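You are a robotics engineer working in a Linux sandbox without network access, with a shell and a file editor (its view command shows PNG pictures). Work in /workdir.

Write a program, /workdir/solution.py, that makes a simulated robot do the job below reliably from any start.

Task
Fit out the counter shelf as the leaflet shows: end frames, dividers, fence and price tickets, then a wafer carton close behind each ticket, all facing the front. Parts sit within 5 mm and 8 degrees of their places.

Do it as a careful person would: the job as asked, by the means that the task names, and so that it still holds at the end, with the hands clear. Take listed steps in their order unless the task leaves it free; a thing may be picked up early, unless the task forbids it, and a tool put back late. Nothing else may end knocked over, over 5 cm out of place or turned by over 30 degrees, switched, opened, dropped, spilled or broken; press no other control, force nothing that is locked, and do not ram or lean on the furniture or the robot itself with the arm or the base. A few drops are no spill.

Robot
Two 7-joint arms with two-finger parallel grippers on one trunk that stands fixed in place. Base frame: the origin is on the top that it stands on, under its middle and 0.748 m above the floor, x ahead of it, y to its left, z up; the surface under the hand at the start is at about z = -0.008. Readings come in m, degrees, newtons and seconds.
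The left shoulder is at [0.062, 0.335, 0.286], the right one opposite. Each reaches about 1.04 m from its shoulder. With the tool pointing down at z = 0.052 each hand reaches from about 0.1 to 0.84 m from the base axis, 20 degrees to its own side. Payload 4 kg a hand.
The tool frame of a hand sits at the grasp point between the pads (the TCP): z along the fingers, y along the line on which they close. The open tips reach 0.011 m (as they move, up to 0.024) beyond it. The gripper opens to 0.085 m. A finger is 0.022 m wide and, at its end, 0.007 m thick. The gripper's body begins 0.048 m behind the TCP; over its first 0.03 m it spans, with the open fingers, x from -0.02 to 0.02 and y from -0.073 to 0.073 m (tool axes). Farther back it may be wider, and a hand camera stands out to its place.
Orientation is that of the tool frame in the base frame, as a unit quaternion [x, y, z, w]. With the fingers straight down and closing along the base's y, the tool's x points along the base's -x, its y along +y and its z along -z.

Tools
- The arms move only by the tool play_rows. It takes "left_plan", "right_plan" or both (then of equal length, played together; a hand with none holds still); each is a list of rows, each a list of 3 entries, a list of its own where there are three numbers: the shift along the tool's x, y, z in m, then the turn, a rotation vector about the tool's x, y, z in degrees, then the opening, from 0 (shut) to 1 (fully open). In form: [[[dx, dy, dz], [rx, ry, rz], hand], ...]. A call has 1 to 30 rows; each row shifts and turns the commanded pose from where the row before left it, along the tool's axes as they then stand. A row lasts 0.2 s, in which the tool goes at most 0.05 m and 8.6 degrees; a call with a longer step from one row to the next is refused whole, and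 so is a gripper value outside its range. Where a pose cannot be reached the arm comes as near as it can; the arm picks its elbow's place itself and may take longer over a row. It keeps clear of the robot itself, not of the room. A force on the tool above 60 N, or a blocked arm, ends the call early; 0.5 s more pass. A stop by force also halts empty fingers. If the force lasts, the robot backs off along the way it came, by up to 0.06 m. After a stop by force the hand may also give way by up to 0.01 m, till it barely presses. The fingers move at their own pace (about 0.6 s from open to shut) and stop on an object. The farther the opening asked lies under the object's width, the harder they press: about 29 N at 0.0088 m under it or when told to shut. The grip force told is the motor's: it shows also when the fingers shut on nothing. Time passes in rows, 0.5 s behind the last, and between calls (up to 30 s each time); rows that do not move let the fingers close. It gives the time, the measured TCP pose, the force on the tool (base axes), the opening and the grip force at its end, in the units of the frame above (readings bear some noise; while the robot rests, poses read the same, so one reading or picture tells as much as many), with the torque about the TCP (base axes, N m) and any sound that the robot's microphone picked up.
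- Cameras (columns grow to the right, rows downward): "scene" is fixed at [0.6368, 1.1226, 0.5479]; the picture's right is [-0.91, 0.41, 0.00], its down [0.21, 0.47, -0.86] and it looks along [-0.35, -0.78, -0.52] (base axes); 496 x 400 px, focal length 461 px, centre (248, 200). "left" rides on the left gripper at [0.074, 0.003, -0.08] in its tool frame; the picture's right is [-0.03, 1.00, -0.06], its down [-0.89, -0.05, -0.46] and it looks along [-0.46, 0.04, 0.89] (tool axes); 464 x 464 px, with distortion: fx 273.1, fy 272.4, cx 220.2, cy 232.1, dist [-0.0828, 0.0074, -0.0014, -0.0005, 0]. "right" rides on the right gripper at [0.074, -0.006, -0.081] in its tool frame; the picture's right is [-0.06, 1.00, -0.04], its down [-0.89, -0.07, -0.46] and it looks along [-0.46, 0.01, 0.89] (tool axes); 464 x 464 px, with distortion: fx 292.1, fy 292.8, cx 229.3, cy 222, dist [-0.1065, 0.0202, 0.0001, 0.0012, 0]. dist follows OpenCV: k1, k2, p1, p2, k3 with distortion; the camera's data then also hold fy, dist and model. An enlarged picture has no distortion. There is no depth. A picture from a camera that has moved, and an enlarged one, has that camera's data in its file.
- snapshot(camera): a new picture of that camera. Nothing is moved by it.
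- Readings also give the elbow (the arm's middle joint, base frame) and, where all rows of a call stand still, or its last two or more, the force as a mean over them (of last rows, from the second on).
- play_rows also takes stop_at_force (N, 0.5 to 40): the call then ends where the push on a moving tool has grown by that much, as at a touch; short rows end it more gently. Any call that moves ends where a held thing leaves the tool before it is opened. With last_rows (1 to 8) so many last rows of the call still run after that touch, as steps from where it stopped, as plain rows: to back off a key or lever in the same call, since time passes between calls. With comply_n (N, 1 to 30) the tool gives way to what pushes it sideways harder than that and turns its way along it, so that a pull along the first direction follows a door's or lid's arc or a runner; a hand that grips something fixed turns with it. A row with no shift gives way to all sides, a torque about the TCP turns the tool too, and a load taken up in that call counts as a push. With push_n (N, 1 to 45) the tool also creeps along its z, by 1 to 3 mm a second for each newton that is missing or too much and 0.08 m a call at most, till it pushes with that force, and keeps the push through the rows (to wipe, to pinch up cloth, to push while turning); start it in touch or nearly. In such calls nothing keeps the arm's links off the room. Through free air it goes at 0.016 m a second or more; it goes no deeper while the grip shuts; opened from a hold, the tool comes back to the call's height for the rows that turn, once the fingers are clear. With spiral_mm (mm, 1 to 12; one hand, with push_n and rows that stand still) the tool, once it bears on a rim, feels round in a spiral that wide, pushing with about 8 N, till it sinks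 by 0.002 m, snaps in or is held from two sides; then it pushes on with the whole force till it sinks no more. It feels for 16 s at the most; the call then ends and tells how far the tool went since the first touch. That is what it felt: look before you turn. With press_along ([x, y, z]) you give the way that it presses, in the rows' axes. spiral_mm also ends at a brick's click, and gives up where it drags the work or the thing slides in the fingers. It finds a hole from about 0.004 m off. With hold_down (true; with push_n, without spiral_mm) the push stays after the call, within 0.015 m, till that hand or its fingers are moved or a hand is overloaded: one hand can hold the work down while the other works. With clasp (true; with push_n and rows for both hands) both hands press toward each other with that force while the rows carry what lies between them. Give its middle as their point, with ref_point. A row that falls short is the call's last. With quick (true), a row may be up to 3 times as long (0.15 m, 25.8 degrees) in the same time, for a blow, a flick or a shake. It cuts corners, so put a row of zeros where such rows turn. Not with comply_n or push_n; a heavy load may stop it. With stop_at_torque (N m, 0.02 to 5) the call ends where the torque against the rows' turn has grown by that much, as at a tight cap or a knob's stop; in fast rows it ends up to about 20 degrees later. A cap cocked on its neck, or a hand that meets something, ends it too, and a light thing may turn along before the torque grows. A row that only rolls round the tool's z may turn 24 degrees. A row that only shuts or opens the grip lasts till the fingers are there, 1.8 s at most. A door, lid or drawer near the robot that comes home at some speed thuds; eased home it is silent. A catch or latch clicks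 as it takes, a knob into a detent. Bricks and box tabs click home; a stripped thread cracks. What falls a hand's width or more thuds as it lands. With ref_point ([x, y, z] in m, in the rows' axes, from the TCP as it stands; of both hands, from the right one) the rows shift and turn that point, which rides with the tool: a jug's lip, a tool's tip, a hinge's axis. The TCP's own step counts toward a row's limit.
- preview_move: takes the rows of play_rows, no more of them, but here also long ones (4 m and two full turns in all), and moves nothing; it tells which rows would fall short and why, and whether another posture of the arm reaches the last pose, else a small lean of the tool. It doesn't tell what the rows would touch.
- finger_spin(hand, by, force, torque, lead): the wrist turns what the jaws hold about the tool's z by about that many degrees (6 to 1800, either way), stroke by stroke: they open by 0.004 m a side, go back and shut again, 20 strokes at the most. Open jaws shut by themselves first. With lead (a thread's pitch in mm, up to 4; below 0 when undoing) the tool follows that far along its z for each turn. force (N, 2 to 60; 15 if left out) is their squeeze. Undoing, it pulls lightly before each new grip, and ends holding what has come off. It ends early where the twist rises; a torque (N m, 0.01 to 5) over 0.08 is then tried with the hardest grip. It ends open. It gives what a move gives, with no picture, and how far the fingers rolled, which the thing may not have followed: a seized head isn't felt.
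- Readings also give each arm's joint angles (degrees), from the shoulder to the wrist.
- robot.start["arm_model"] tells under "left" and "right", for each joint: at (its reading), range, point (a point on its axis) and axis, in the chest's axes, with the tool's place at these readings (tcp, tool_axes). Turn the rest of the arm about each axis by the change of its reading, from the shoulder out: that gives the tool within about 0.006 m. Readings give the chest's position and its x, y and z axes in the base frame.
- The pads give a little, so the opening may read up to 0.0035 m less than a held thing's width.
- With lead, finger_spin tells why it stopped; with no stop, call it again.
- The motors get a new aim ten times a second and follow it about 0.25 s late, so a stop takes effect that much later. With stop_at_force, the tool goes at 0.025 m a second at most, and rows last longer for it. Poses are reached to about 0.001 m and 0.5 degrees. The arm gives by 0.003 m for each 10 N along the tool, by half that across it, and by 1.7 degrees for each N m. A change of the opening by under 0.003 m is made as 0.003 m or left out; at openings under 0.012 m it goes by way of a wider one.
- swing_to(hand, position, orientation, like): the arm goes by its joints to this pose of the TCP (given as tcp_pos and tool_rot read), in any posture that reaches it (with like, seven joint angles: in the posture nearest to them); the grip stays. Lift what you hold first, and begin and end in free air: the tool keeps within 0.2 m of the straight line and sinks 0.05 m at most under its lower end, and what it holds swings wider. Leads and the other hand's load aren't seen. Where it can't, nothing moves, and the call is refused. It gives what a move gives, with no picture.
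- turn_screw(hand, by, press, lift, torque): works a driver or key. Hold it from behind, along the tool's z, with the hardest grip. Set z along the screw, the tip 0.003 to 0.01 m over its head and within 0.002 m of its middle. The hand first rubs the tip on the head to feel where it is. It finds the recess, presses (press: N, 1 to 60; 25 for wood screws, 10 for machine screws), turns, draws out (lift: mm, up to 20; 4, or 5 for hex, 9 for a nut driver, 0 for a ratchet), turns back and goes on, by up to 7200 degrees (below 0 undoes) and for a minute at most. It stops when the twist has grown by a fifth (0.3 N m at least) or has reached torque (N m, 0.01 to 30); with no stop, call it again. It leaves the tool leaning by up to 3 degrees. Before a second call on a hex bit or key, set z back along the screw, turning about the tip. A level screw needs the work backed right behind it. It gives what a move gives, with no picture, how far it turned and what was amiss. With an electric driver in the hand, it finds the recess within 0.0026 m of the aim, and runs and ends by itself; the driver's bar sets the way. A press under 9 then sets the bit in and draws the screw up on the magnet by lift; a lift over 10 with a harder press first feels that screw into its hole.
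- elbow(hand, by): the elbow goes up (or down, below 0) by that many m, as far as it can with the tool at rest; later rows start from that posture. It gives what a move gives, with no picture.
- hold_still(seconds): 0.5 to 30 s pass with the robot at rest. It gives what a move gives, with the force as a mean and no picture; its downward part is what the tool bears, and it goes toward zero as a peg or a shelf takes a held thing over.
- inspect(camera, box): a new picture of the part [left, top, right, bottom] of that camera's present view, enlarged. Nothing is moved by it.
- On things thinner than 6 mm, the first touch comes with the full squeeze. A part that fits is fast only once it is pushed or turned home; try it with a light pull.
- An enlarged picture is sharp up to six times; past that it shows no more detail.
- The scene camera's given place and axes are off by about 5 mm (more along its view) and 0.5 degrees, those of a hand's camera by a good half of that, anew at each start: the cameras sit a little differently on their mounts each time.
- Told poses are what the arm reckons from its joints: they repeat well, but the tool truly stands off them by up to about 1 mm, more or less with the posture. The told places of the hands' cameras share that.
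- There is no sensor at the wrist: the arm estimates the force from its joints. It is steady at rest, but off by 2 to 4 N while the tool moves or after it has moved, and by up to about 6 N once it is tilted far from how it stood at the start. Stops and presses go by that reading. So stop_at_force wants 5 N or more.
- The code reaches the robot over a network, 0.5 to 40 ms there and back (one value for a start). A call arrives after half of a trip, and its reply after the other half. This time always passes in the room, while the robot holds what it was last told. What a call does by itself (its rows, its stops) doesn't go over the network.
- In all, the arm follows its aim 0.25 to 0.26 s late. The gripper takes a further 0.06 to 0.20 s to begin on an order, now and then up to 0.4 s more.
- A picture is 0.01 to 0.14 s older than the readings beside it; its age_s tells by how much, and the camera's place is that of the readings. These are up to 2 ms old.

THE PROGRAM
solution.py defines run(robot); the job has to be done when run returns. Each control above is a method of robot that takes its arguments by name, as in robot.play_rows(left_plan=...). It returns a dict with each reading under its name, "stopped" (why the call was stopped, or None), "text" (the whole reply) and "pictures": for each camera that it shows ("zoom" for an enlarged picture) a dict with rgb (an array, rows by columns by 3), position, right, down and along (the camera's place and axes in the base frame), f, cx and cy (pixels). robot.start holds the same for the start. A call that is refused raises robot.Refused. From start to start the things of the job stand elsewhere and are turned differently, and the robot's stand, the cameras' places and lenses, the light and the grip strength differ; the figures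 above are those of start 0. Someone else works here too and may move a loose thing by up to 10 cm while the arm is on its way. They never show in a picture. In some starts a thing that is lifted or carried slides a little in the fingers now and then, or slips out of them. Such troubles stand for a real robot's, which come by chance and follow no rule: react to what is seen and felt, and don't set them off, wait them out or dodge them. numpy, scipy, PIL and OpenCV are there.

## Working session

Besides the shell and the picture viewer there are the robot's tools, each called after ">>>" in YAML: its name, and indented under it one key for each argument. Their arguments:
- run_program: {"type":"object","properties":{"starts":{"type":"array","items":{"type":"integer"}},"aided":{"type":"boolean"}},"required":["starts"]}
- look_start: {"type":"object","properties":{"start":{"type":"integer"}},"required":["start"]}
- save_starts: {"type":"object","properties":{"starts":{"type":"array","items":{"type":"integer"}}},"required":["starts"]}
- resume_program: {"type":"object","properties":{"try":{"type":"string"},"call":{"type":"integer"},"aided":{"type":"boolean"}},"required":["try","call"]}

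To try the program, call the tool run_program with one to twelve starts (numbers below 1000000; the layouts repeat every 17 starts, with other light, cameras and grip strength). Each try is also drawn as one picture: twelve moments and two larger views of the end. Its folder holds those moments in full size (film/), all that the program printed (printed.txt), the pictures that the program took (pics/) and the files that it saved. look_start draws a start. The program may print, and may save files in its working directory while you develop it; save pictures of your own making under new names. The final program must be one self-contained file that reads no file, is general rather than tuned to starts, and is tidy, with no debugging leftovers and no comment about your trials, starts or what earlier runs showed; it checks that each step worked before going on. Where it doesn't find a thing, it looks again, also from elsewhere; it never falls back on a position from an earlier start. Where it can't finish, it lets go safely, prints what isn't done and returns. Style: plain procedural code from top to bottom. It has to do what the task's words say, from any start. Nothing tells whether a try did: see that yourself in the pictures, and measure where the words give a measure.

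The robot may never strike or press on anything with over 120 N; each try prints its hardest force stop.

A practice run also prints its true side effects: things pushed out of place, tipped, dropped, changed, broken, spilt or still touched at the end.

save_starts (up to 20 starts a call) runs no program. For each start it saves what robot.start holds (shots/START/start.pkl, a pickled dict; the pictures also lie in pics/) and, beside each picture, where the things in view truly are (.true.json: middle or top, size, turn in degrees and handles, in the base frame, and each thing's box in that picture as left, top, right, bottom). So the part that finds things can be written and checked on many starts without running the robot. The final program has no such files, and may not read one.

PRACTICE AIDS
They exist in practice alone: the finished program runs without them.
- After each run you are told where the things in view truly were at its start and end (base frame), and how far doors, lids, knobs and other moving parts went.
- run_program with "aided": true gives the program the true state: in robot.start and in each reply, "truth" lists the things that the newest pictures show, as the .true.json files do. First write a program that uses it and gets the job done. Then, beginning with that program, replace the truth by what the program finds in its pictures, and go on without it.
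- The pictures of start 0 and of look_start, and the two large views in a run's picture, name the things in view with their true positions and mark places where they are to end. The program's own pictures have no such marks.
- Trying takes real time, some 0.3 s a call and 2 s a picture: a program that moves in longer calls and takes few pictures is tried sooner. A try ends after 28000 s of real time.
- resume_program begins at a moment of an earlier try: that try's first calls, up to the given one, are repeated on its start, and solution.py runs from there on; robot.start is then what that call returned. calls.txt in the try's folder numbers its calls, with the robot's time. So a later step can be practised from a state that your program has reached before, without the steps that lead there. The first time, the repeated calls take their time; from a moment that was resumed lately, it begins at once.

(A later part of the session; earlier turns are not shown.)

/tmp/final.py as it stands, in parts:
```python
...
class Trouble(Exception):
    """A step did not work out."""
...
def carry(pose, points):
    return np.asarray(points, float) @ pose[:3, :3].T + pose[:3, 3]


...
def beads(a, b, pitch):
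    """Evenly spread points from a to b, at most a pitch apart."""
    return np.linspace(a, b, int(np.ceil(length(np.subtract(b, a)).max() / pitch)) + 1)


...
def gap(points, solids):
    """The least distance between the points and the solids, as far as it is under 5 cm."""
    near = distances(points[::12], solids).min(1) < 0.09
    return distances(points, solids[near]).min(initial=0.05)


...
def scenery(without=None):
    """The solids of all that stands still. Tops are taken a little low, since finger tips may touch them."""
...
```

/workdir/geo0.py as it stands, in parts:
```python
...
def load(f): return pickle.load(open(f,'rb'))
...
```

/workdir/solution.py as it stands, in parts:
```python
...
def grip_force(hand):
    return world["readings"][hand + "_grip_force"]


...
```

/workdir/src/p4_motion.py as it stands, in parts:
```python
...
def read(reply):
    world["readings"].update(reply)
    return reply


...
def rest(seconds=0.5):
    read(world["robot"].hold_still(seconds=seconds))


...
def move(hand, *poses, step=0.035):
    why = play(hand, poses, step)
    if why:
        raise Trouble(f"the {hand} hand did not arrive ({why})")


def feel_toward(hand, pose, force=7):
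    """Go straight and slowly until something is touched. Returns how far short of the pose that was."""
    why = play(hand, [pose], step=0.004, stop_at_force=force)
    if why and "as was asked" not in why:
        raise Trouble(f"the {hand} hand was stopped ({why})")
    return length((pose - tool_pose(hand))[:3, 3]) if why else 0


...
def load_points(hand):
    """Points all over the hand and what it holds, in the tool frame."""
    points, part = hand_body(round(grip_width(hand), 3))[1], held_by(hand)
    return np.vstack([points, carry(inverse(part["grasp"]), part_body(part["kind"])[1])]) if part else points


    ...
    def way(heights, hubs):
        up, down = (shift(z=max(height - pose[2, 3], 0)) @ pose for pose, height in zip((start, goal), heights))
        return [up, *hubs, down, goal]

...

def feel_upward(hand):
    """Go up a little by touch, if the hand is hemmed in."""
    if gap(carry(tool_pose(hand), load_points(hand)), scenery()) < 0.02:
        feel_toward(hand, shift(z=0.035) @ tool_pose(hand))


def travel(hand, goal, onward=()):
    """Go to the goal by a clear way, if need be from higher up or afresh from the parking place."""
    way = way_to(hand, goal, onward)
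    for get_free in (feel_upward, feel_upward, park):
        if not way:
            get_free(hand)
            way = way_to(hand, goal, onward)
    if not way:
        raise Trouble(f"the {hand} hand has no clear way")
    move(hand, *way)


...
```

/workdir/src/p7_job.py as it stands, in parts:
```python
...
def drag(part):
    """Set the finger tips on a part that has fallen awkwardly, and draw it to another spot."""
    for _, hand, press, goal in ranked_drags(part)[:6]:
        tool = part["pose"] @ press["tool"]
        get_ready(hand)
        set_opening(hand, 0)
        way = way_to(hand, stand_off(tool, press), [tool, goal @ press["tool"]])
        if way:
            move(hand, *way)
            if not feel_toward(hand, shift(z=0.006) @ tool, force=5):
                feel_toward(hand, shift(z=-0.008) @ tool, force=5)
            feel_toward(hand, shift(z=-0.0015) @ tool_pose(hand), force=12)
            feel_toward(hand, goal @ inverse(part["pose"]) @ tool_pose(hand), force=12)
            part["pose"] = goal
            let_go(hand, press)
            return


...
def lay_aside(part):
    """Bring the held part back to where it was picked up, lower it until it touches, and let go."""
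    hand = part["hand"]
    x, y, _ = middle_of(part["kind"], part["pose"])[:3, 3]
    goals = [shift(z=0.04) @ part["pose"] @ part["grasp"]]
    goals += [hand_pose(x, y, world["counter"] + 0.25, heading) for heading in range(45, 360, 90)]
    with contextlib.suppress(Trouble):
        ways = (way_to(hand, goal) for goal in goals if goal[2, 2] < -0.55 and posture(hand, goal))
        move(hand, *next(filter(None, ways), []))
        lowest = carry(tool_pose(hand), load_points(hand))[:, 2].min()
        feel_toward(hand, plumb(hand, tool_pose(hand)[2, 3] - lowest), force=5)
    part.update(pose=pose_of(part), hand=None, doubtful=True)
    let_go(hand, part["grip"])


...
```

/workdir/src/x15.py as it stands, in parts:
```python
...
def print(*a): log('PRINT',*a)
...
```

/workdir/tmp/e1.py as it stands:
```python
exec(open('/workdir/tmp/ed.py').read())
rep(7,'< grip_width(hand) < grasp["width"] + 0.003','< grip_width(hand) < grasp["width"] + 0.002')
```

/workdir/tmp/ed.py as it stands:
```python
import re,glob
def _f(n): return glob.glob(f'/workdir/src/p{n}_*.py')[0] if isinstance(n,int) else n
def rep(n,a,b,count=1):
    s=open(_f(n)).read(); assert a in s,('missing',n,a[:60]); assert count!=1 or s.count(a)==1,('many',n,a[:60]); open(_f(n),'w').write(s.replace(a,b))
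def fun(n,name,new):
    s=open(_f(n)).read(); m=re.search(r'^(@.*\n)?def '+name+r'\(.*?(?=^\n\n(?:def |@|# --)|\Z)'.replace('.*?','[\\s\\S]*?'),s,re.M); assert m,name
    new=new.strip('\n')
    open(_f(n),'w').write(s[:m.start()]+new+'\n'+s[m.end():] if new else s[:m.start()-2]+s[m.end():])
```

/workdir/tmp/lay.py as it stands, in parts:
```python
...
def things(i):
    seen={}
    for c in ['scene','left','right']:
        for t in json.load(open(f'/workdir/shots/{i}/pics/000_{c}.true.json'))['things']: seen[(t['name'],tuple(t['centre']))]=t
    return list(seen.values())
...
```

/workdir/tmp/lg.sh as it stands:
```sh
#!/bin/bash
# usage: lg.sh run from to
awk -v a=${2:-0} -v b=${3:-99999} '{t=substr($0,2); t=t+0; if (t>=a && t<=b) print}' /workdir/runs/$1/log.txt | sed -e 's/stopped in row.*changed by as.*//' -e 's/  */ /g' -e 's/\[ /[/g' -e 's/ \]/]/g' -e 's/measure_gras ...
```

```bash
cd /workdir; cat > tmp/e20.py <<'E'
exec(open('/workdir/tmp/ed.py').read())
rep(4,'''def feel_upward(hand):''','''def follow(hand, way):
    """Go along a clear way. Its last stretch is felt out from where it comes close to things."""
    points, solids, descent = load_points(hand), scenery(), beads(*way[-2:], 0.005)
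    roomy = [*itertools.takewhile(lambda pose: gap(carry(pose, points), solids) > 0.006, descent)]
    move(hand, *way[:-1], *roomy[-1:])
    if len(roomy) < len(descent) and feel_toward(hand, way[-1]):
        raise Trouble(f"something is in the way of the {hand} hand")


def feel_upward(hand):''')
rep(4,'''        raise Trouble(f"the {hand} hand has no clear way")
    move(hand, *way)''','''        raise Trouble(f"the {hand} hand has no clear way")
    follow(hand, way)''')
rep(7,'''        if way:
            move(hand, *way)
            if not feel''','''        if way:
            follow(hand, way)
            if not feel''')
rep(7,'''                move(hand, *way)
                rest()''','''                follow(hand, way)
                rest()''')
rep(7,'''        move(hand, *next(filter(None, ways), []))
''','''        way = next(filter(None, ways), None)
        if way:
            follow(hand, way)
''')
E
python3 tmp/e20.py; bash tmp/lg.sh 035_start2024 0 99999 | grep -n "green carton" | head -5; bash tmp/lg.sh 035_start2024 0 99999 | awk '/take green carton/{f=1} f' | head -120
```

```text
53:[351.4 v70] take green carton 
57:[379.3 v71] PRINT The green carton: the right hand was stopped (stopped in row 1 (right hand): the held thing left the tool; the commanded pose is now the measured one).
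59:[379.3 v72] PRINT The green carton slipped out of the fingers.
60:[379.3 v72] search_for green carton 
63:[406.8 v78] examine green carton 
[351.4 v70] take green carton 
[365.2 v71] fit take m 1.00 s 1.00 [-0.4 0.3 0.1] [-0. 0. 0.] TRUE [0.4 -0.3 1.3] yaw 0 tilt 0/0
[378.5 v71] closed in 9.1 s, under 1.4, read 2.4, F 19.7
[379.3 v71] stop right take short [0. 0.2 0.2] F [-1.1, -0.6, 0.5] stopped in row 1 (right hand): the held thing left the tool; the comma
[379.3 v71] PRINT The green carton: the right hand was stopped (stopped in row 1 (right hand): the held thing left the tool; the commanded pose is now the measured one).
[379.3 v72] fit mg m 0.58 s 0.36 [-0.1 0. 0.5] [0. 0.4 0.] TRUE [0.7 0.1 1.1] yaw 0 tilt 0/1
[379.3 v72] PRINT The green carton slipped out of the fingers.
[379.3 v72] search_for green carton 
[406.8 v78] fit fs:search_for m 0.94 s 1.00 [-0.1 0.1 -0.7] [-0. 0. 0.] TRUE [0.1 -0.1 2.2] yaw 0 tilt 0/0
[406.8 v78] fit fs:search_for m 0.00 s 0.36 [1.7 4.2 0.1] [-0. -0. 0.3] TRUE [119.4 10.4 -26.6] yaw -179 tilt 0/0
[406.8 v78] examine green carton 
[426.7 v81] fit examine m 0.69 s 0.89 [1.6 -4.8 0.] [-5.5 -1.3 0.2] TRUE [-1.4 4.5 2.7] yaw 0 tilt 0/6
[426.7 v81] fit fs:examine m 0.67 s 0.98 [-0.7 0.5 0.4] [0. 0. -0.] TRUE [-0.2 1.6 1.1] yaw 0 tilt 0/0
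[426.7 v81] take green carton 
[442.3 v82] fit take m 0.64 s 1.00 [-0.2 0. 0.] [0. 0. 0.1] TRUE [0.1 1.6 1.1] yaw 0 tilt 0/0
[469.4 v82] closed in 22.9 s, under 3.8, read 3.2, F 0.4
[473.4 v82] PRINT The green carton: the fingers did not get hold of it.
[473.4 v82] examine green carton 
[488.8 v85] fit examine m 0.69 s 0.90 [1.1 -3.5 -1.5] [-5.7 -1.1 0.4] TRUE [-1.2 4.9 3.1] yaw 0 tilt 0/6
[488.8 v85] fit fs:examine m 0.66 s 1.00 [-0.8 4. 0.2] [-0. 0. -0.1] TRUE [0. -1.5 1.3] yaw 0 tilt 0/0
[488.8 v85] take green carton 
[497.8 v86] fit take m 0.64 s 1.00 [-0.1 0.2 0.3] [-0. -0. -0.1] TRUE [0.2 -1.7 1.] yaw 0 tilt 0/0
[522.2 v86] closed in 20.4 s, under 3.6, read 3.2, F 0.0
[526.5 v86] PRINT The green carton: the fingers did not get hold of it.
[526.5 v86] examine green carton 
[541.9 v89] fit examine m 0.79 s 0.98 [-0.4 4.9 -1.1] [6.9 0.6 0.4] TRUE [0.4 -6.1 3.2] yaw 0 tilt 0/7
[541.9 v89] fit fs:examine m 0.67 s 0.97 [0.1 -5.1 0.5] [0. 0. -0.4] TRUE [0. 1.8 1.] yaw 0 tilt 0/0
[541.9 v89] take green carton 
[557.4 v90] fit take m 0.63 s 1.00 [-0.1 -0.7 1.] [0. 0. -0.] TRUE [0.5 -5.4 2.2] yaw 0 tilt 0/7
[572.6 v90] closed in 11.2 s, under 2.0, read 1.2, F 1.7
[576.2 v90] stop left take short [0.4 -0.2 -26.9] F [0.8, -0.2, -1.3] 
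[580.5 v90] PRINT The green carton: it does not come along.
[580.5 v90] examine green carton 
[600.4 v93] fit examine m 0.79 s 0.97 [1.5 4.7 -0.7] [2.1 -0.9 -0.3] TRUE [-0.1 -8.6 4.] yaw 0 tilt 0/9
[600.4 v93] fit fs:examine m 0.65 s 0.98 [-0.2 -2.9 0.3] [0. 0. 0.] TRUE [0.2 -2.1 1.2] yaw 0 tilt 0/0
[600.4 v93] take green carton 
[616.9 v94] fit take m 0.52 s 1.00 [-0.4 -0.5 0.4] [0. -0. -0.3] TRUE [0.4 -8.1 3.6] yaw 0 tilt 0/9
[616.9 v94] PRINT The green carton: it is not where it was.
[616.9 v94] examine green carton 
[635.2 v97] fit examine m 0.78 s 0.95 [0.3 1.6 -0.1] [1.2 -0.2 0.2] TRUE [-0.4 -10.1 4.3] yaw 0 tilt 0/10
[635.2 v97] fit fs:examine m 0.64 s 0.95 [-0.3 -3.9 0.4] [-0. 0. -0.] TRUE [0.1 -2. 1.1] yaw 0 tilt 0/0
[635.2 v97] take green carton 
[650.8 v98] fit take m 0.57 s 1.00 [1.9 -0.8 -0.1] [-0. -0. 0.2] TRUE [-1.6 -9.3 -4.2] yaw -179 tilt 0/170
[661.5 v98] closed in 6.9 s, under 1.0, read 0.4, F 2.2
[666.2 v98] stop left take short [0. -0.3 -6.3] F [1.5, -0.7, -0.1] 
[669.8 v98] PRINT The green carton: it does not come along.
[669.8 v98] examine green carton 
[692.4 v101] fit examine m 0.78 s 1.00 [1.7 1.7 0.3] [-1.3 -0.1 0.] TRUE [0. -11.5 -4.9] yaw 179 tilt 0/168
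[692.4 v101] fit fl:examine m 0.65 s 1.00 [0.6 -10.2 -1.3] [0. -0. 0.2] TRUE [-0.5 -2.1 -1.2] yaw 179 tilt 0/180
[692.4 v101] take green carton 
[707.7 v102] fit take m 0.50 s 1.00 [1.8 0.4 -0.3] [0. 0. -0.5] TRUE [-1.8 11.1 5.2] yaw 179 tilt 0/12
[713.8 v102] closed in 2.5 s, under 0.6, read -0.4, F 3.5
[716.1 v102] stop left take short [0.1 0.1 3.6] F [1.8, -3.7, -0.4] stopped in row 7 (left hand): the held thing left the tool; the comman
[716.1 v102] PRINT The green carton: the left hand was stopped (stopped in row 7 (left hand): the held thing left the tool; the commanded pose is now the measured one).
[716.1 v103] fit mg m 0.73 s 0.60 [23.1 -0.3 -18.5] [0.3 -7.7 -0.4] TRUE [-21.9 9.9 18.5] yaw 178 tilt 2/13
[716.1 v103] set_down green carton left [-125. 72. 32.]
[728.8 v105] fit mg m 0.00 s 0.47 [1.8 0.3 15.5] [0.1 -0.8 0.1] TRUE [367.8 22.5 -114.8] yaw -178 tilt 9/1
[738.4 v106] fit mg m 0.00 s 0.00 [0. 0. 0.] [0. -0. 0.] TRUE [-203. 17.8 -319.9] yaw -108 tilt 9/90
[738.4 v106] fit mg m 0.00 s 0.07 [38. 0.3 16.8] [0.9 -19.5 -1.2] TRUE [-140.6 12. -343.2] yaw -170 tilt 9/80
[738.4 v106] fit mg m 0.00 s 0.46 [17.9 6.1 6.7] [4.4 -7.5 -2.8] TRUE [174.4 2.5 -303.3] yaw -174 tilt 9/38
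[738.4 v106] fit mg m 0.00 s 0.43 [44.5 9.6 41.7] [7.8 -30.3 -0.8] TRUE [213.5 -11.2 -282.2] yaw -175 tilt 9/31
[738.4 v106] fit mg m 0.00 s 0.35 [-14.3 -3.8 16.3] [-2.1 3.7 -0.7] TRUE [410.5 29.3 141.] yaw -177 tilt 9/34
[738.4 v106] fit mg m 0.02 s 0.35 [-16.6 -0. -29.4] [0.2 16.9 0.4] TRUE [216.8 24.9 451.7] yaw -178 tilt 9/77
[738.4 v106] fit mg m 0.36 s 0.06 [-39.5 2.9 -3.] [0.7 9.5 7.2] TRUE [104.3 10.2 507.2] yaw 35 tilt 9/100
[738.4 v106] PRINT The green carton: it cannot be made out in the fingers.
[738.4 v107] fit mg m 0.00 s 0.00 [0. 0. 0.] [-0. -0. 0.] TRUE [371.3 23.6 -93.8] yaw -178 tilt 9/0
[738.4 v107] PRINT The green carton slipped out of the fingers.
[738.4 v107] take yellow carton 
[756.7 v108] fit take m 1.00 s 1.00 [-0.2 -0.2 -0.] [-0. 0. -0.] TRUE [-0.3 0.1 1.4] yaw 0 tilt 0/0
[763.2 v108] closed in 2.3 s, under 0.6, read 0.4, F 1.8
[765.9 v108] took left [-130. 0. 0.] depth 0.028 w 0.0316/0.0320 1.1
[765.9 v108] set_down yellow carton left [-125. 72. 32.]
[772.1 v108] INJECT drop at row 11 of 33 [148. 41. 172.]
[773.7 v108] PRINT The yellow carton: dropped.
[773.7 v109] fit mg m 0.00 s 0.00 [0. 0. 0.] [0. 0. -0.] TRUE [27.6 -96.4 -167.5] yaw 105 tilt 27/0
[773.7 v109] PRINT The yellow carton slipped out of the fingers.
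[773.7 v109] search_for yellow carton 
[803.1 v115] fit fs:search_for m 0.00 s 0.65 [-1.4 0.2 0.] [-0. 0. 0.] TRUE [206.2 23.4 -25.5] yaw -178 tilt 8/0
[803.1 v115] fit fs:search_for m 0.00 s 0.95 [-1.8 2.2 0.] [0. -0. -0.3] TRUE [123.3 22.1 -25.5] yaw -178 tilt 8/0
[803.1 v115] examine yellow carton 
[828.4 v118] fit examine m 0.81 s 0.88 [1.7 -0.3 -0.7] [-0.4 -0.4 2.4] TRUE [1.8 5.1 -0.2] yaw 0 tilt 90/90
[828.4 v118] fit fl:examine m 0.78 s 0.88 [-1.2 -4.2 -0.3] [0.1 0. 0.] TRUE [3.6 8.9 0.] yaw -96 tilt 90/90
[828.4 v118] take yellow carton 
[836.9 v119] fit take m 0.77 s 1.00 [0.1 0.2 -0.1] [-0.1 0. -0.] TRUE [3.5 8.7 0.1] yaw -84 tilt 90/90
[844.1 v119] closed in 2.9 s, under 0.6, read -3.2, F 12.1
[848.6 v119] PRINT The yellow carton: the fingers did not get hold of it.
[848.6 v119] examine yellow carton 
[863.6 v122] fit examine m 0.80 s 0.91 [-1.9 16. -0.3] [1.5 -0.3 2.4] TRUE [1.5 0. -0.] yaw -6 tilt 90/90
[863.6 v122] fit fl:examine m 0.91 s 0.91 [0. 1.2 0.1] [-0.1 0. -0.] TRUE [1.5 -1.1 -0.1] yaw 117 tilt 90/90
[863.6 v122] take yellow carton 
[873.0 v123] fit take m 0.93 s 0.92 [-1. -0.3 2.3] [-0.4 -0. 0.] TRUE [2.5 -0.8 -2.4] yaw -88 tilt 90/90
[899.9 v123] closed in 22.7 s, under 3.0, read 2.0, F 2.0
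[902.6 v123] took right [37. -0. 0.] depth 0.028 w 0.0300/0.0320 1.9
[902.6 v123] hand_over yellow carton right [216. 59. 243.]
[942.1 v126] fit mg m 0.61 s 0.25 [26.3 -3.6 -7.1] [3.3 -7. -0.7] TRUE [-12.3 -2.4 -108.2] yaw -178 tilt 130/38
[942.1 v126] fit mg m 0.50 s 0.20 [39.6 -9. -11.2] [8.4 14.1 -1.7] TRUE [-19.9 -7.3 -110.2] yaw -179 tilt 130/30
[942.1 v126] fit mg m 0.45 s 0.32 [-0.2 -7.7 17.7] [8.9 0.8 -10.9] TRUE [-32. -15.7 -111.2] yaw -168 tilt 130/18
[942.1 v126] fit mg m 0.21 s 0.71 [-32.7 -4. -12.7] [2.9 -16.7 1.9] TRUE [-29.8 2.7 -43.6] yaw 177 tilt 130/62
[942.1 v126] fit mg m 0.60 s 0.82 [-55.2 1.1 -25.3] [-1.1 -54.1 0.5] TRUE [2.4 -0.8 -9.7] yaw 1 tilt 130/129
[942.1 v126] fit mg m 0.90 s 0.78 [-28.9 -0.8 -1.4] [-0.4 -23.9 3.5] TRUE [2.4 0.9 -0.8] yaw 5 tilt 130/129
[942.1 v126] fit mg m 0.85 s 0.77 [1.1 0.2 15.1] [0.1 7.1 0.] TRUE [3.4 0.1 -1.4] yaw 0 tilt 130/128
[942.1 v126] take yellow carton right
[952.2 v127] fit take m 0.86 s 0.84 [-1.1 -1.2 -0.9] [-0. 0. 0.] TRUE [2.2 2.7 0.1] yaw 5 tilt 131/129
[969.8 v127] closed in 13.4 s, under 2.0, read 0.8, F 1.7
[973.9 v127] took left [58. 3. 3.] depth 0.028 w 0.0300/0.0320 0.3
[973.9 v128] fit mg m 0.71 s 0.44 [-9. 0.9 15.8] [-0.7 -2.3 0.2] TRUE [-15.1 -2.4 11.8] yaw -178 tilt 87/131
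[973.9 v128] hand_over yellow carton left [15. 11. 260.]
[1027.3 v131] fit mg m 0.05 s 0.33 [-3.4 1.8 0.4] [-2.6 11. -0.9] TRUE [19. 66.5 165.3] yaw -36 tilt 87/144
[1027.3 v131] fit mg m 0.06 s 0.58 [-4.9 0.5 12.] [-7.6 5.1 1.3] TRUE [-41.5 57.7 138.] yaw -32 tilt 87/120
[1027.3 v131] fit mg m 0.08 s 0.53 [3.6 2.8 0.] [-11.6 10.1 -3.3] TRUE [-125.4 48.7 84.7] yaw -170 tilt 87/85
[1027.3 v131] fit mg m 0.08 s 0.59 [-2.9 4.5 -9.] [-7. -7.9 -7.6] TRUE [-134.7 50.9 49.7] yaw 168 tilt 87/73
[1027.3 v131] fit mg m 0.12 s 0.63 [-10.7 2.6 0.3] [-4.7 -16.4 -6.5] TRUE [-134.5 65.8 -27.5] yaw 153 tilt 87/52
[1027.3 v131] fit mg m 0.03 s 0.47 [-2.9 -1.6 0.7] [2.7 4.3 -0.6] TRUE [-58.7 73.6 -144.5] yaw 145 tilt 87/2
[1027.3 v131] fit mg m 0.09 s 0.49 [2.1 2. 8.] [-3.3 11.8 -1.9] TRUE [36.9 88. -166.3] yaw 147 tilt 87/37
[1027.3 v131] PRINT The yellow carton: it cannot be made out in the fingers.
[1027.3 v132] fit mg m 0.00 s 0.44 [-8.1 0.1 -0.4] [-0.1 -2.5 -0.] TRUE [-125.7 77.3 20.7] yaw 144 tilt 87/68
[1027.3 v132] PRINT The yellow carton slipped out of the fingers.
[1027.3 v132] search_for yellow carton 
[1058.2 v138] fit fs:search_for m 0.00 s 0.94 [-1.3 -3.6 -0.1] [0. 0. -0.3] TRUE [219.8 -19.6 73.6] yaw 6 tilt 87/0
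[1058.2 v138] fit fs:search_for m 0.00 s 0.98 [-0.1 -3.6 -0.1] [0. -0. -0.] TRUE [135.3 -20.6 73.6] yaw 6 tilt 87/0
```

```bash
cd /workdir; awk -v a=360 -v b=380 '{t=substr($0,2)+0; if (t>=a && t<=b) print}' runs/035_start2024/moves.txt | sed -e 's/\[\[.*\], \[/[/' | cut -c1-230; grep -h "closed in" runs/03[0-9]_*/log.txt runs/02[5-9]_*/log.txt | awk '{print $(NF-4), $(NF-2), $NF}' | tr -d , | sort -k3 -n -r | head -30;  grep -h "closed in" runs/03[0-9]_*/log.txt runs/02[5-9]_*/log.txt | wc -l
```

```text
[364.2 v70] r [0.174, 0.152, 0.199, 49.78, 0.0, 0.0]] miss [-0.1 -0.3 -0.4] q [62.0, 32.9, -23.9, 85.0, 14.1, 65.2, -38.7] model (-27, 65) w 0.05 0.1 F [-0.5, -1.5, 1.4] None []
[369.4 v71] r [[0.174, 0.152, 0.132, 49.798, 0.0, -0.0]] miss [ 0.4 -0.2  0.7] q [63.1, 37.7, -22.0, 90.6, 16.4, 55.0, -40.7] model (-27, 68) w 0.05 0.1 F [-0.9, 0.6, 1.7] None []
[370.8 v71] r [0.174, 0.152, 0.131, 49.694, -0.008, -0.256]] miss [ 0.3  0.7 -0.1] q [62.6, 37.7, -22.3, 90.7, 16.2, 54.8, -40.0] model (-26, 68) w 0.036 0.0 F [-0.9, -0.5, 0.7] None []
[371.9 v71] r [0.174, 0.152, 0.131, 50.054, 0.159, 0.201]] miss [-0. -0.  0.] q [62.6, 37.7, -22.3, 90.7, 16.2, 54.8, -40.1] model (-26, 68) w 0.032 1.2 F [-1.0, -0.5, 0.9] None []
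[373.0 v71] r [0.174, 0.152, 0.131, 50.054, 0.159, 0.201]] miss [-0. -0.  0.] q [62.6, 37.7, -22.3, 90.7, 16.2, 54.8, -40.1] model (-26, 68) w 0.0368 0.1 F [-1.0, -0.5, 0.8] None []
[374.2 v71] r [0.174, 0.152, 0.131, 50.054, 0.159, 0.201]] miss [0.  0.  0.1] q [62.6, 37.7, -22.3, 90.7, 16.2, 54.8, -40.1] model (-26, 68) w 0.032 0.3 F [-0.9, -0.5, 0.6] None []
[375.1 v71] r [0.174, 0.152, 0.131, 50.054, 0.159, 0.201]] miss [-0. -0.  0.] q [62.6, 37.7, -22.3, 90.7, 16.2, 54.8, -40.1] model (-26, 68) w 0.036 0.0 F [-0.9, -0.6, 0.8] None []
[376.2 v71] r [0.174, 0.152, 0.131, 50.054, 0.159, 0.201]] miss [-0. -0.  0.] q [62.6, 37.7, -22.2, 90.7, 16.3, 54.8, -40.1] model (-26, 68) w 0.0316 1.5 F [-0.9, -0.5, 0.8] None []
[377.4 v71] r [0.174, 0.152, 0.131, 50.055, 0.104, 0.048]] miss [-0.1  0.1  0.1] q [62.6, 37.7, -22.2, 90.7, 16.3, 54.8, -40.1] model (-26, 68) w 0.0356 0.1 F [-0.9, -0.5, 0.7] None []
[378.5 v71] r [0.174, 0.152, 0.131, 50.055, 0.104, 0.048]] miss [ 0.2 -0.1 -0.3] q [62.7, 37.7, -22.2, 90.7, 16.3, 54.8, -40.2] model (-26, 67) w 0.0296 19.7 F [-0.9, -0.5, 0.5] None []
[379.3 v71] r [[0.174, 0.152, 0.131, 50.055, 0.104, 0.048]] miss [-0.2  0.1  0.2] q [62.7, 37.7, -22.2, 90.7, 16.3, 54.8, -40.2] model (-26, 67) w 0.0308 0.1 F [-1.1, -0.6, 0.5] stopped in row 1 (right hand): the held thing left t
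1.4 2.4 19.7
0.6 -3.2 12.1
0.6 -2.9 9.5
0.6 -3.8 8.5
0.6 -3.5 8.3
0.8 -1.3 7.8
0.6 -3.0 7.0
0.6 -3.0 6.8
0.6 -3.0 6.5
0.6 -3.0 6.4
0.6 1.0 4.3
0.8 0.3 3.5
0.8 0.1 3.5
0.6 -0.4 3.5
0.8 0.3 3.4
1.0 0.3 3.3
1.2 0.5 3.2
1.2 0.4 3.2
0.8 0.3 3.2
0.8 0.1 3.2
1.2 0.3 3.1
1.0 0.6 3.1
1.0 0.3 3.1
0.8 0.6 3.1
0.8 0.3 3.1
0.8 0.3 3.1
0.8 0.3 3.1
0.8 0.3 3.1
0.8 0.3 3.1
1.2 0.6 3.0
473
```

```bash
cd /workdir; cat > tmp/q2.py <<'E'
import glob,re,pickle,numpy as np,collections
out=[]
for d in sorted(glob.glob('/workdir/runs/0[23][0-9]_*')):
    try: L=open(d+'/log.txt').read().split('\n'); M=open(d+'/moves.txt').read().split('\n'); S=open(d+'/solution.py').read()
    except Exception: continue
    if 'opening -= 0.0002 if grip_force(hand) > 0.3 else 0.0004' not in S or 'grip_force(hand) > 1.6' not in S: continue
    mv=[]
    for m in M:
        g=re.match(r'\[ *([\d.]+) v\d+\] (\w) .* w ([\d.]+) ([-\d.]+) F',m)
        if g: mv.append((float(g[1]),g[2],float(g[3]),float(g[4])))
    for i,l in enumerate(L):
        g=re.match(r'\[ *([\d.]+) v\d+\] +closed in ([\d.]+) s, under ([\d.]+), read ([-\d.]+), F ([\d.]+)',l)
        if not g: continue
        t,dt=float(g[1]),float(g[2]); seq=[m for m in mv if t-dt+0.2<m[0]<=t+0.01][1::2]
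        tk=re.search(r'fit take +m ([\d.]+).*tilt (\d+)/(\d+)',L[i-1])
        if not tk or float(tk[1])<0.9 or int(tk[2])>3: continue
        after=[m for m in mv if t<m[0]<t+40 and m[1]==seq[0][1]][:5]
        out.append((d[-13:],t,seq[0][1],float(g[3]),[s[3] for s in seq],[round(s[2]*1000,1) for s in seq],[a[3] for a in after],'took' in L[i+1]))
pickle.dump(out,open('/workdir/tmp/cl.pk','wb'))
print(len(out),collections.Counter(o[3] for o in out))
for o in out:
    if o[3]>=1.2 or not o[-1]: print(*o)
E
python3 tmp/q2.py | cut -c1-170 | head -130
```

```text
327 Counter({0.8: 124, 1.0: 109, 1.2: 61, 0.6: 24, 1.4: 8, 1.6: 1})
ns/023_start0 366.6 r 1.2 [1.5, 0.2, 2.2] [28.9, 28.9, 28.9] [2.3, 2.2, 1.5, 2.1, 0.2] True
s/023_start27 425.7 r 1.2 [0.3, 1.5, 2.0] [29.3, 29.3, 29.3] [1.7, 2.0, 1.9, 2.0, 0.0] True
s/023_start27 845.1 l 1.2 [0.1, 1.5, 2.1] [29.3, 29.3, 29.3] [2.0, 2.0, 2.1, 1.9, 0.0] True
s/023_start27 909.5 l 1.2 [0.5, 1.3, 1.2, 1.9] [29.3, 29.3, 29.3, 29.3] [2.1, 2.2, 2.0, 2.3, 0.1] True
/025_start108 1730.0 l 1.2 [1.2, 1.4, 0.7, 2.2] [30.9, 30.9, 30.9, 30.9] [2.9, 2.5, 2.5, 2.2] True
/025_start109 1970.8 l 1.2 [1.3, 0.3, 1.7] [29.6, 29.6, 29.6] [1.7, 1.9, 1.6, 1.6, 1.3] True
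s/026_start34 544.7 r 1.2 [1.3, 0.2, 1.9] [28.8, 28.8, 28.5] [2.0, 1.8, 2.0, 2.2, 2.0] True
s/026_start40 529.0 r 1.2 [1.3, 0.3, 2.2] [30.7, 30.7, 30.7] [1.8, 1.7, 1.9, 1.4, 2.4] True
/027_start200 352.5 r 1.2 [1.4, 0.1, 2.6] [27.7, 27.7, 27.7] [2.6, 2.2, 2.8, 2.1, 2.7] True
/027_start200 852.1 l 1.2 [1.1, 0.3, 2.5] [27.7, 28.1, 27.7] [2.4, 2.2, 2.5, 2.2, 1.9] True
/027_start202 406.9 r 1.2 [0.7, 1.3, 1.4, 2.1] [30.4, 29.9, 29.9, 29.9] [2.1, 1.7, 2.1, 1.4, 2.1] True
/027_start202 952.8 l 1.2 [0.8, 1.6, 1.6, 2.1] [30.4, 29.9, 29.9, 29.9] [1.5, 2.5, 2.4, 2.5, 2.0] True
/027_start203 923.1 l 1.2 [1.2, 0.3, 2.1] [30.3, 30.3, 30.3] [3.0, 2.5, 2.3, 2.2, 2.0] True
/027_start205 405.5 r 1.2 [1.3, 0.1, 1.8] [31.6, 32.1, 31.6] [1.7, 2.2, 1.7, 1.9, 2.3] True
/027_start206 804.8 l 1.2 [0.8, 0.2, 2.4] [28.5, 28.5, 28.0] [2.0, 2.5, 2.8, 2.2, 2.4] True
/027_start206 867.2 l 1.2 [1.1, 0.1, 2.3] [28.5, 28.5, 28.0] [2.4, 2.2, 2.7, 3.1, 2.2] True
/027_start206 983.9 l 1.2 [0.9, 0.0, 2.2] [28.5, 28.5, 28.0] [2.7, 2.3, 2.7, 2.6, 1.8] True
/028_start202 823.3 l 1.2 [0.8, 1.6, 1.4, 1.9] [30.4, 29.9, 29.9, 29.9] [2.4, 2.5, 1.9, 1.5, 1.9] True
/028_start202 886.3 l 1.4 [0.2, 1.5, 1.6, 1.8] [30.4, 29.9, 29.9, 29.9] [2.0, 1.8, 2.0, 2.0, 2.3] True
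/028_start209 382.2 r 1.2 [1.5, 0.5, 1.6, 2.7] [31.5, 31.8, 31.5, 31.5] [2.7, 2.4, 2.1, 2.5, 2.9] True
/028_start211 377.7 r 1.2 [0.6, 0.7, 1.5, 2.7] [29.6, 29.6, 29.6, 29.6] [2.6, 2.1, 2.2, 1.8, 2.1] True
/028_start211 429.1 r 1.2 [1.2, 1.4, 0.5, 2.0] [29.6, 29.6, 29.6, 29.6] [1.8, 1.4, 1.2, 1.6, 1.5] True
/028_start211 797.5 l 1.2 [1.0, 0.6, 1.6, 2.1] [29.6, 29.6, 29.6, 29.2] [2.1, 2.2, 2.1, 1.9, 1.4] True
/028_start211 864.5 l 1.4 [0.6, 1.4, 0.4, 1.6, 2.8] [29.6, 29.6, 29.6, 29.6, 29.2] [2.3, 2.4, 2.0, 2.1, 2.4] True
/028_start211 931.3 l 1.6 [0.4, 1.4, 0.3, 1.3, 2.1] [29.6, 29.6, 29.6, 29.6, 29.6] [2.2, 2.2, 2.4, 2.1, 2.2] True
/028_start211 1003.0 l 1.4 [0.8, 0.2, 1.5, 1.8] [29.6, 29.6, 29.6, 29.2] [1.5, 2.0, 1.8, 2.1, 2.4] True
/028_start214 412.7 r 1.2 [0.4, 0.4, 1.6, 3.2] [29.2, 29.2, 29.2, 29.2] [3.3, 2.9, 3.0, 2.9, 3.4] True
/028_start214 891.2 l 1.2 [0.9, 0.1, 2.4] [29.2, 29.2, 29.2] [2.1, 2.7, 2.1, 2.7, 2.6] True
/028_start214 1084.0 l 1.2 [1.1, 0.3, 2.4] [29.2, 29.2, 29.2] [2.6, 2.3, 2.8, 1.9, 2.0] True
/028_start215 812.8 l 1.2 [0.0, 1.4, 1.8] [28.1, 28.1, 27.6] [1.7, 1.7, 1.7, 1.8, 2.0] True
029_start2001 1609.3 l 1.2 [0.4, 0.0, 2.4] [28.5, 28.5, 27.9] [2.8, 1.9, 2.3, 2.3, 2.7] True
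029_start2002 1722.5 l 1.2 [0.2, 1.4, 2.1] [27.9, 27.5, 27.5] [1.4, 0.0, 0.1] True
029_start2003 1274.9 l 1.2 [0.4, 0.1, 2.2] [28.0, 28.3, 28.0] [2.0, 1.6, 1.5, 2.1, 2.6] True
029_start2003 1342.2 l 1.2 [1.3, 0.3, 1.7] [28.0, 28.0, 28.0] [2.3, 0.1, 0.1] True
029_start2006 518.0 l 1.2 [1.1, 0.2, 2.0] [28.8, 28.8, 28.8] [2.6, 1.5, 1.8, 1.4, 2.0] True
029_start2006 1280.2 l 1.2 [1.4, 0.2, 1.8] [28.8, 28.8, 28.8] [1.7, 2.0, 2.2, 2.0, 1.9] True
/029_start213 425.9 r 1.2 [0.6, 1.6, 0.9, 1.8] [29.3, 29.3, 29.3, 29.3] [2.4, 2.4, 1.7, 2.8, 2.2] True
/029_start216 790.2 l 1.2 [1.0, 0.1, 2.4] [28.4, 28.4, 28.0] [2.2, 2.7, 2.2, 2.4, 2.0] True
030_start2008 2182.2 l 1.2 [0.6, 0.2, 2.5] [28.3, 28.3, 27.9] [2.5, 2.6, 0.0, 0.0, 0.0] True
030_start2010 747.4 r 1.2 [1.2, 0.3, 2.0] [29.7, 29.7, 29.2] [1.1, 1.5, 1.7, 1.7, 1.7] True
030_start2011 1894.2 l 1.2 [0.1, 1.4, 2.9] [32.0, 31.6, 31.6] [1.9, 2.3, 0.1, 0.1, 0.1] True
030_start2011 2230.3 l 1.2 [0.6, 1.3, 0.5, 2.2] [32.0, 31.6, 32.0, 31.6] [2.4, 2.0, 2.2, 1.3, 2.3] True
030_start2011 2298.8 l 1.2 [0.6, 1.4, 1.1, 1.8] [32.0, 31.6, 32.0, 31.6] [2.6, 2.5, 2.4, 2.2, 2.4] True
030_start2012 1753.4 l 1.2 [0.9, 0.2, 3.0] [30.8, 30.8, 30.4] [2.1, 2.2, 2.9, 2.7, 2.1] True
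030_start2012 2114.2 l 1.2 [1.1, 0.3, 2.5] [30.8, 30.8, 30.4] [3.2, 3.2, 2.0, 2.9, 2.4] True
030_start2013 390.7 r 1.4 [0.8, 0.3, 1.5, 1.9] [29.6, 29.6, 29.6, 29.3] [2.1, 2.2, 0.0, 0.2, 0.0] True
030_start2013 1047.3 r 1.4 [0.8, 1.6, 0.3, 1.8] [29.6, 29.6, 29.6, 29.6] [1.4, 1.2, 1.8, 1.7, 2.4] True
030_start2015 411.1 r 1.2 [0.2, 1.6, 3.0] [29.7, 29.3, 29.3] [3.1, 2.7, 0.1, 0.1, 0.1] True
034_start2017 576.3 r 1.2 [1.6, 0.1, 2.8] [28.1, 28.1, 27.5] [2.0, 2.1, 0.1, 0.0, 0.0] True
034_start2018 2291.8 l 1.2 [1.0, 0.2, 2.2] [28.4, 28.4, 28.1] [2.0, 2.4, 0.0, 0.0, 0.0] True
034_start2018 2475.6 l 1.2 [0.8, 0.1, 2.6] [28.1, 28.4, 28.1] [2.6, 2.8, 2.4, 2.6, 2.4] True
034_start2020 2019.6 l 1.2 [0.2, 1.2, 2.5] [28.3, 28.1, 28.1] [2.0, 1.5, 2.2, 2.4, 2.7] True
034_start2020 2086.8 l 1.2 [0.3, 1.2, 2.0] [28.1, 28.1, 28.1] [2.0, 1.9, 0.0, 0.1, 0.0] True
034_start2022 641.7 r 1.2 [1.0, 0.3, 1.8] [30.4, 30.4, 30.4] [1.7, 2.0, 2.1, 2.1, 1.5] True
034_start2022 2085.9 l 1.2 [1.2, 1.1, 1.6, 3.2] [30.4, 30.4, 30.4, 30.1] [3.1, 3.0, 3.2, 3.2, 3.2] True
034_start2022 2154.0 l 1.2 [0.8, 0.1, 2.0] [30.4, 30.4, 30.4] [1.7, 2.1, 0.3, 0.1] True
035_start2023 555.4 r 1.4 [0.9, 0.6, 1.2, 1.2, 2.4] [28.8, 28.8, 28.8, 28.8, 28.8] [2.0, 2.3, 2.1, 1.6, 1.4] True
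035_start2023 607.1 r 1.2 [0.0, 1.6, 1.8] [28.8, 28.8, 28.8] [1.7, 2.3, 2.4, 2.1, 2.0] True
035_start2023 1227.8 l 1.2 [0.0, 1.2, 1.9] [28.8, 28.8, 28.8] [1.4, 1.8, 1.9, 1.8, 1.3] True
035_start2023 1367.8 l 1.2 [0.2, 1.5, 2.2] [28.8, 28.8, 28.8] [2.4, 2.0, 2.2, 2.6, 1.8] True
035_start2024 378.5 r 1.4 [1.2, 0.3, 1.5, 19.7] [32.0, 32.0, 31.6, 29.6] [0.1, 0.1, 0.0, 0.1, 0.1] False
035_start2025 1278.8 l 1.2 [0.9, 0.2, 2.0] [28.3, 28.3, 27.9] [2.3, 2.4, 2.5, 2.6, 2.0] True
035_start2025 1465.3 l 1.2 [1.0, 0.0, 2.1] [28.3, 28.3, 27.9] [1.9, 2.3, 2.6, 2.0, 1.4] True
035_start2026 1302.5 l 1.2 [0.3, 1.1, 2.4] [29.9, 29.9, 29.9] [1.8, 2.0, 2.6, 2.4, 2.0] True
035_start2027 758.0 l 1.2 [1.3, 0.1, 1.8] [29.6, 29.6, 29.6] [1.8, 1.8, 1.9, 2.4, 1.5] True
035_start2027 1363.8 l 1.2 [1.3, 0.8, 1.5, 2.7] [29.6, 29.6, 29.2, 29.2] [2.2, 2.5, 2.9, 2.5, 2.1] True
035_start2028 2561.4 l 1.2 [0.7, 0.3, 2.1] [32.0, 32.0, 31.6] [2.1, 2.1, 2.0, 2.8, 2.2] True
035_start2028 2640.6 l 1.2 [1.2, 0.4, 1.6, 2.7] [32.0, 32.0, 31.6, 31.6] [2.1, 3.2, 3.3, 3.0, 3.1] True
035_start2029 363.7 r 1.4 [0.9, 0.3, 1.4, 2.3] [30.8, 30.8, 30.8, 30.8] [2.8, 2.3, 1.7, 1.7, 2.2] True
035_start2029 847.0 l 1.2 [0.2, 1.1, 1.8] [31.2, 30.8, 30.8] [1.6, 1.4, 2.4, 1.6, 1.6] True
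```

```bash
cd /workdir; cat > tmp/q3.py <<'E'
import pickle,re,glob,numpy as np,collections
out=pickle.load(open('/workdir/tmp/cl.pk','rb'))
by=collections.defaultdict(list)
for o in out: by[o[0].split('/')[-1]].append(o)
res=[];fin=[]
for r,os_ in by.items():
    d=glob.glob('/workdir/runs/*'+r)[0]
    L=open(d+'/log.txt').read()
    F={h:[float(x) for x in re.findall(r'took '+h+r'.* w 0\.00\d+/[\d.]+ ([\d.]+)',L)] for h in('left','right')}
    tab=collections.defaultdict(list)
    for o in os_:
        u=0.6
        for f in o[4][:-1]:
            if f>0.35: tab[round(u,1)].append(f)
            u+=0.2 if f>0.3 else 0.4
        a=[x for x in o[6][:3] if x>0.5]
        tab[o[3]]+=a
        if len(a)==3: res+=list(a-np.mean(a)); fin.append(np.mean(a))
    if r[:3] in('028','031','035'): print(r,[round(np.mean(v),1) if v else None for v in F.values()],{k:(round(np.mean(v),1),len(v)) for k,v in sorted(tab.items()) if v})
print(np.std(res)*1.5**.5,np.percentile(fin,[0,1,5,25,50,75,95,99,100]))
E
python3 tmp/q3.py | sed 's/np.float64//g; s/(\([0-9.]*\))/\1/g'
```

```text
028_start202 [17.7, 16.9] {0.6: (0.7, 5), 0.8: (1.6, 9), 1.0: (1.9, 8), 1.2: (2.1, 4), 1.4: (1.9, 3)}
028_start208 [39.1, None] {0.6: (1.1, 6), 0.8: (2.3, 12), 1.0: (2.6, 9)}
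028_start209 [25.8, 24.8] {0.6: (1.3, 8), 0.8: (1.7, 11), 1.0: (1.9, 4), 1.2: (2.4, 3)}
028_start210 [33.3, 33.0] {0.6: (1.1, 5), 0.8: (2.4, 13), 1.0: (2.2, 6)}
028_start211 [20.7, 19.9] {0.6: (0.8, 6), 0.8: (1.1, 5), 1.0: (1.0, 4), 1.2: (1.9, 11), 1.4: (1.9, 7), 1.6: (2.3, 3)}
028_start212 [23.3, None] {0.6: (0.8, 5), 0.8: (1.9, 13), 1.0: (1.8, 6)}
028_start214 [32.2, 31.4] {0.6: (0.8, 4), 0.8: (0.4, 2), 1.0: (2.3, 10), 1.2: (2.6, 9)}
028_start215 [17.4, 16.8] {0.6: (1.0, 5), 0.8: (1.6, 9), 1.0: (1.8, 10), 1.2: (1.7, 3)}
028_start216 [34.9, 34.5] {0.6: (1.3, 1), 0.8: (0.4, 1), 1.0: (2.4, 6)}
035_start2023 [16.6, 16.3] {0.6: (1.2, 5), 0.8: (1.0, 2), 1.0: (1.6, 7), 1.2: (1.9, 10), 1.4: (2.1, 3)}
035_start2024 [20.8, 20.1] {0.6: (1.1, 4), 0.8: (1.7, 3), 1.2: (1.5, 1)}
035_start2025 [30.9, 30.6] {0.6: (0.9, 6), 0.8: (1.2, 5), 1.0: (2.0, 9), 1.2: (2.3, 6)}
035_start2026 [22.5, 22.1] {0.6: (1.2, 4), 0.8: (1.8, 3), 1.0: (1.9, 10), 1.2: (2.1, 3)}
035_start2027 [24.4, 24.2] {0.6: (1.0, 4), 0.8: (1.5, 5), 1.0: (1.7, 7), 1.2: (2.2, 6)}
035_start2028 [29.6, 29.4] {0.6: (1.2, 8), 0.8: (0.6, 4), 1.0: (2.2, 10), 1.2: (2.5, 6)}
035_start2029 [18.6, 18.0] {0.6: (0.8, 6), 0.8: (1.5, 12), 1.0: (1.7, 4), 1.2: (1.7, 4), 1.4: (2.3, 3)}
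035_start2030 [37.1, 36.8] {0.6: (1.0, 6), 0.8: (2.2, 12), 1.0: (2.3, 9)}
0.3098425656021735 [1.1        1.35833333 1.49166667 1.86666667 2.13333333 2.43333333
 2.83333333 3.06666667 3.1       ]
```

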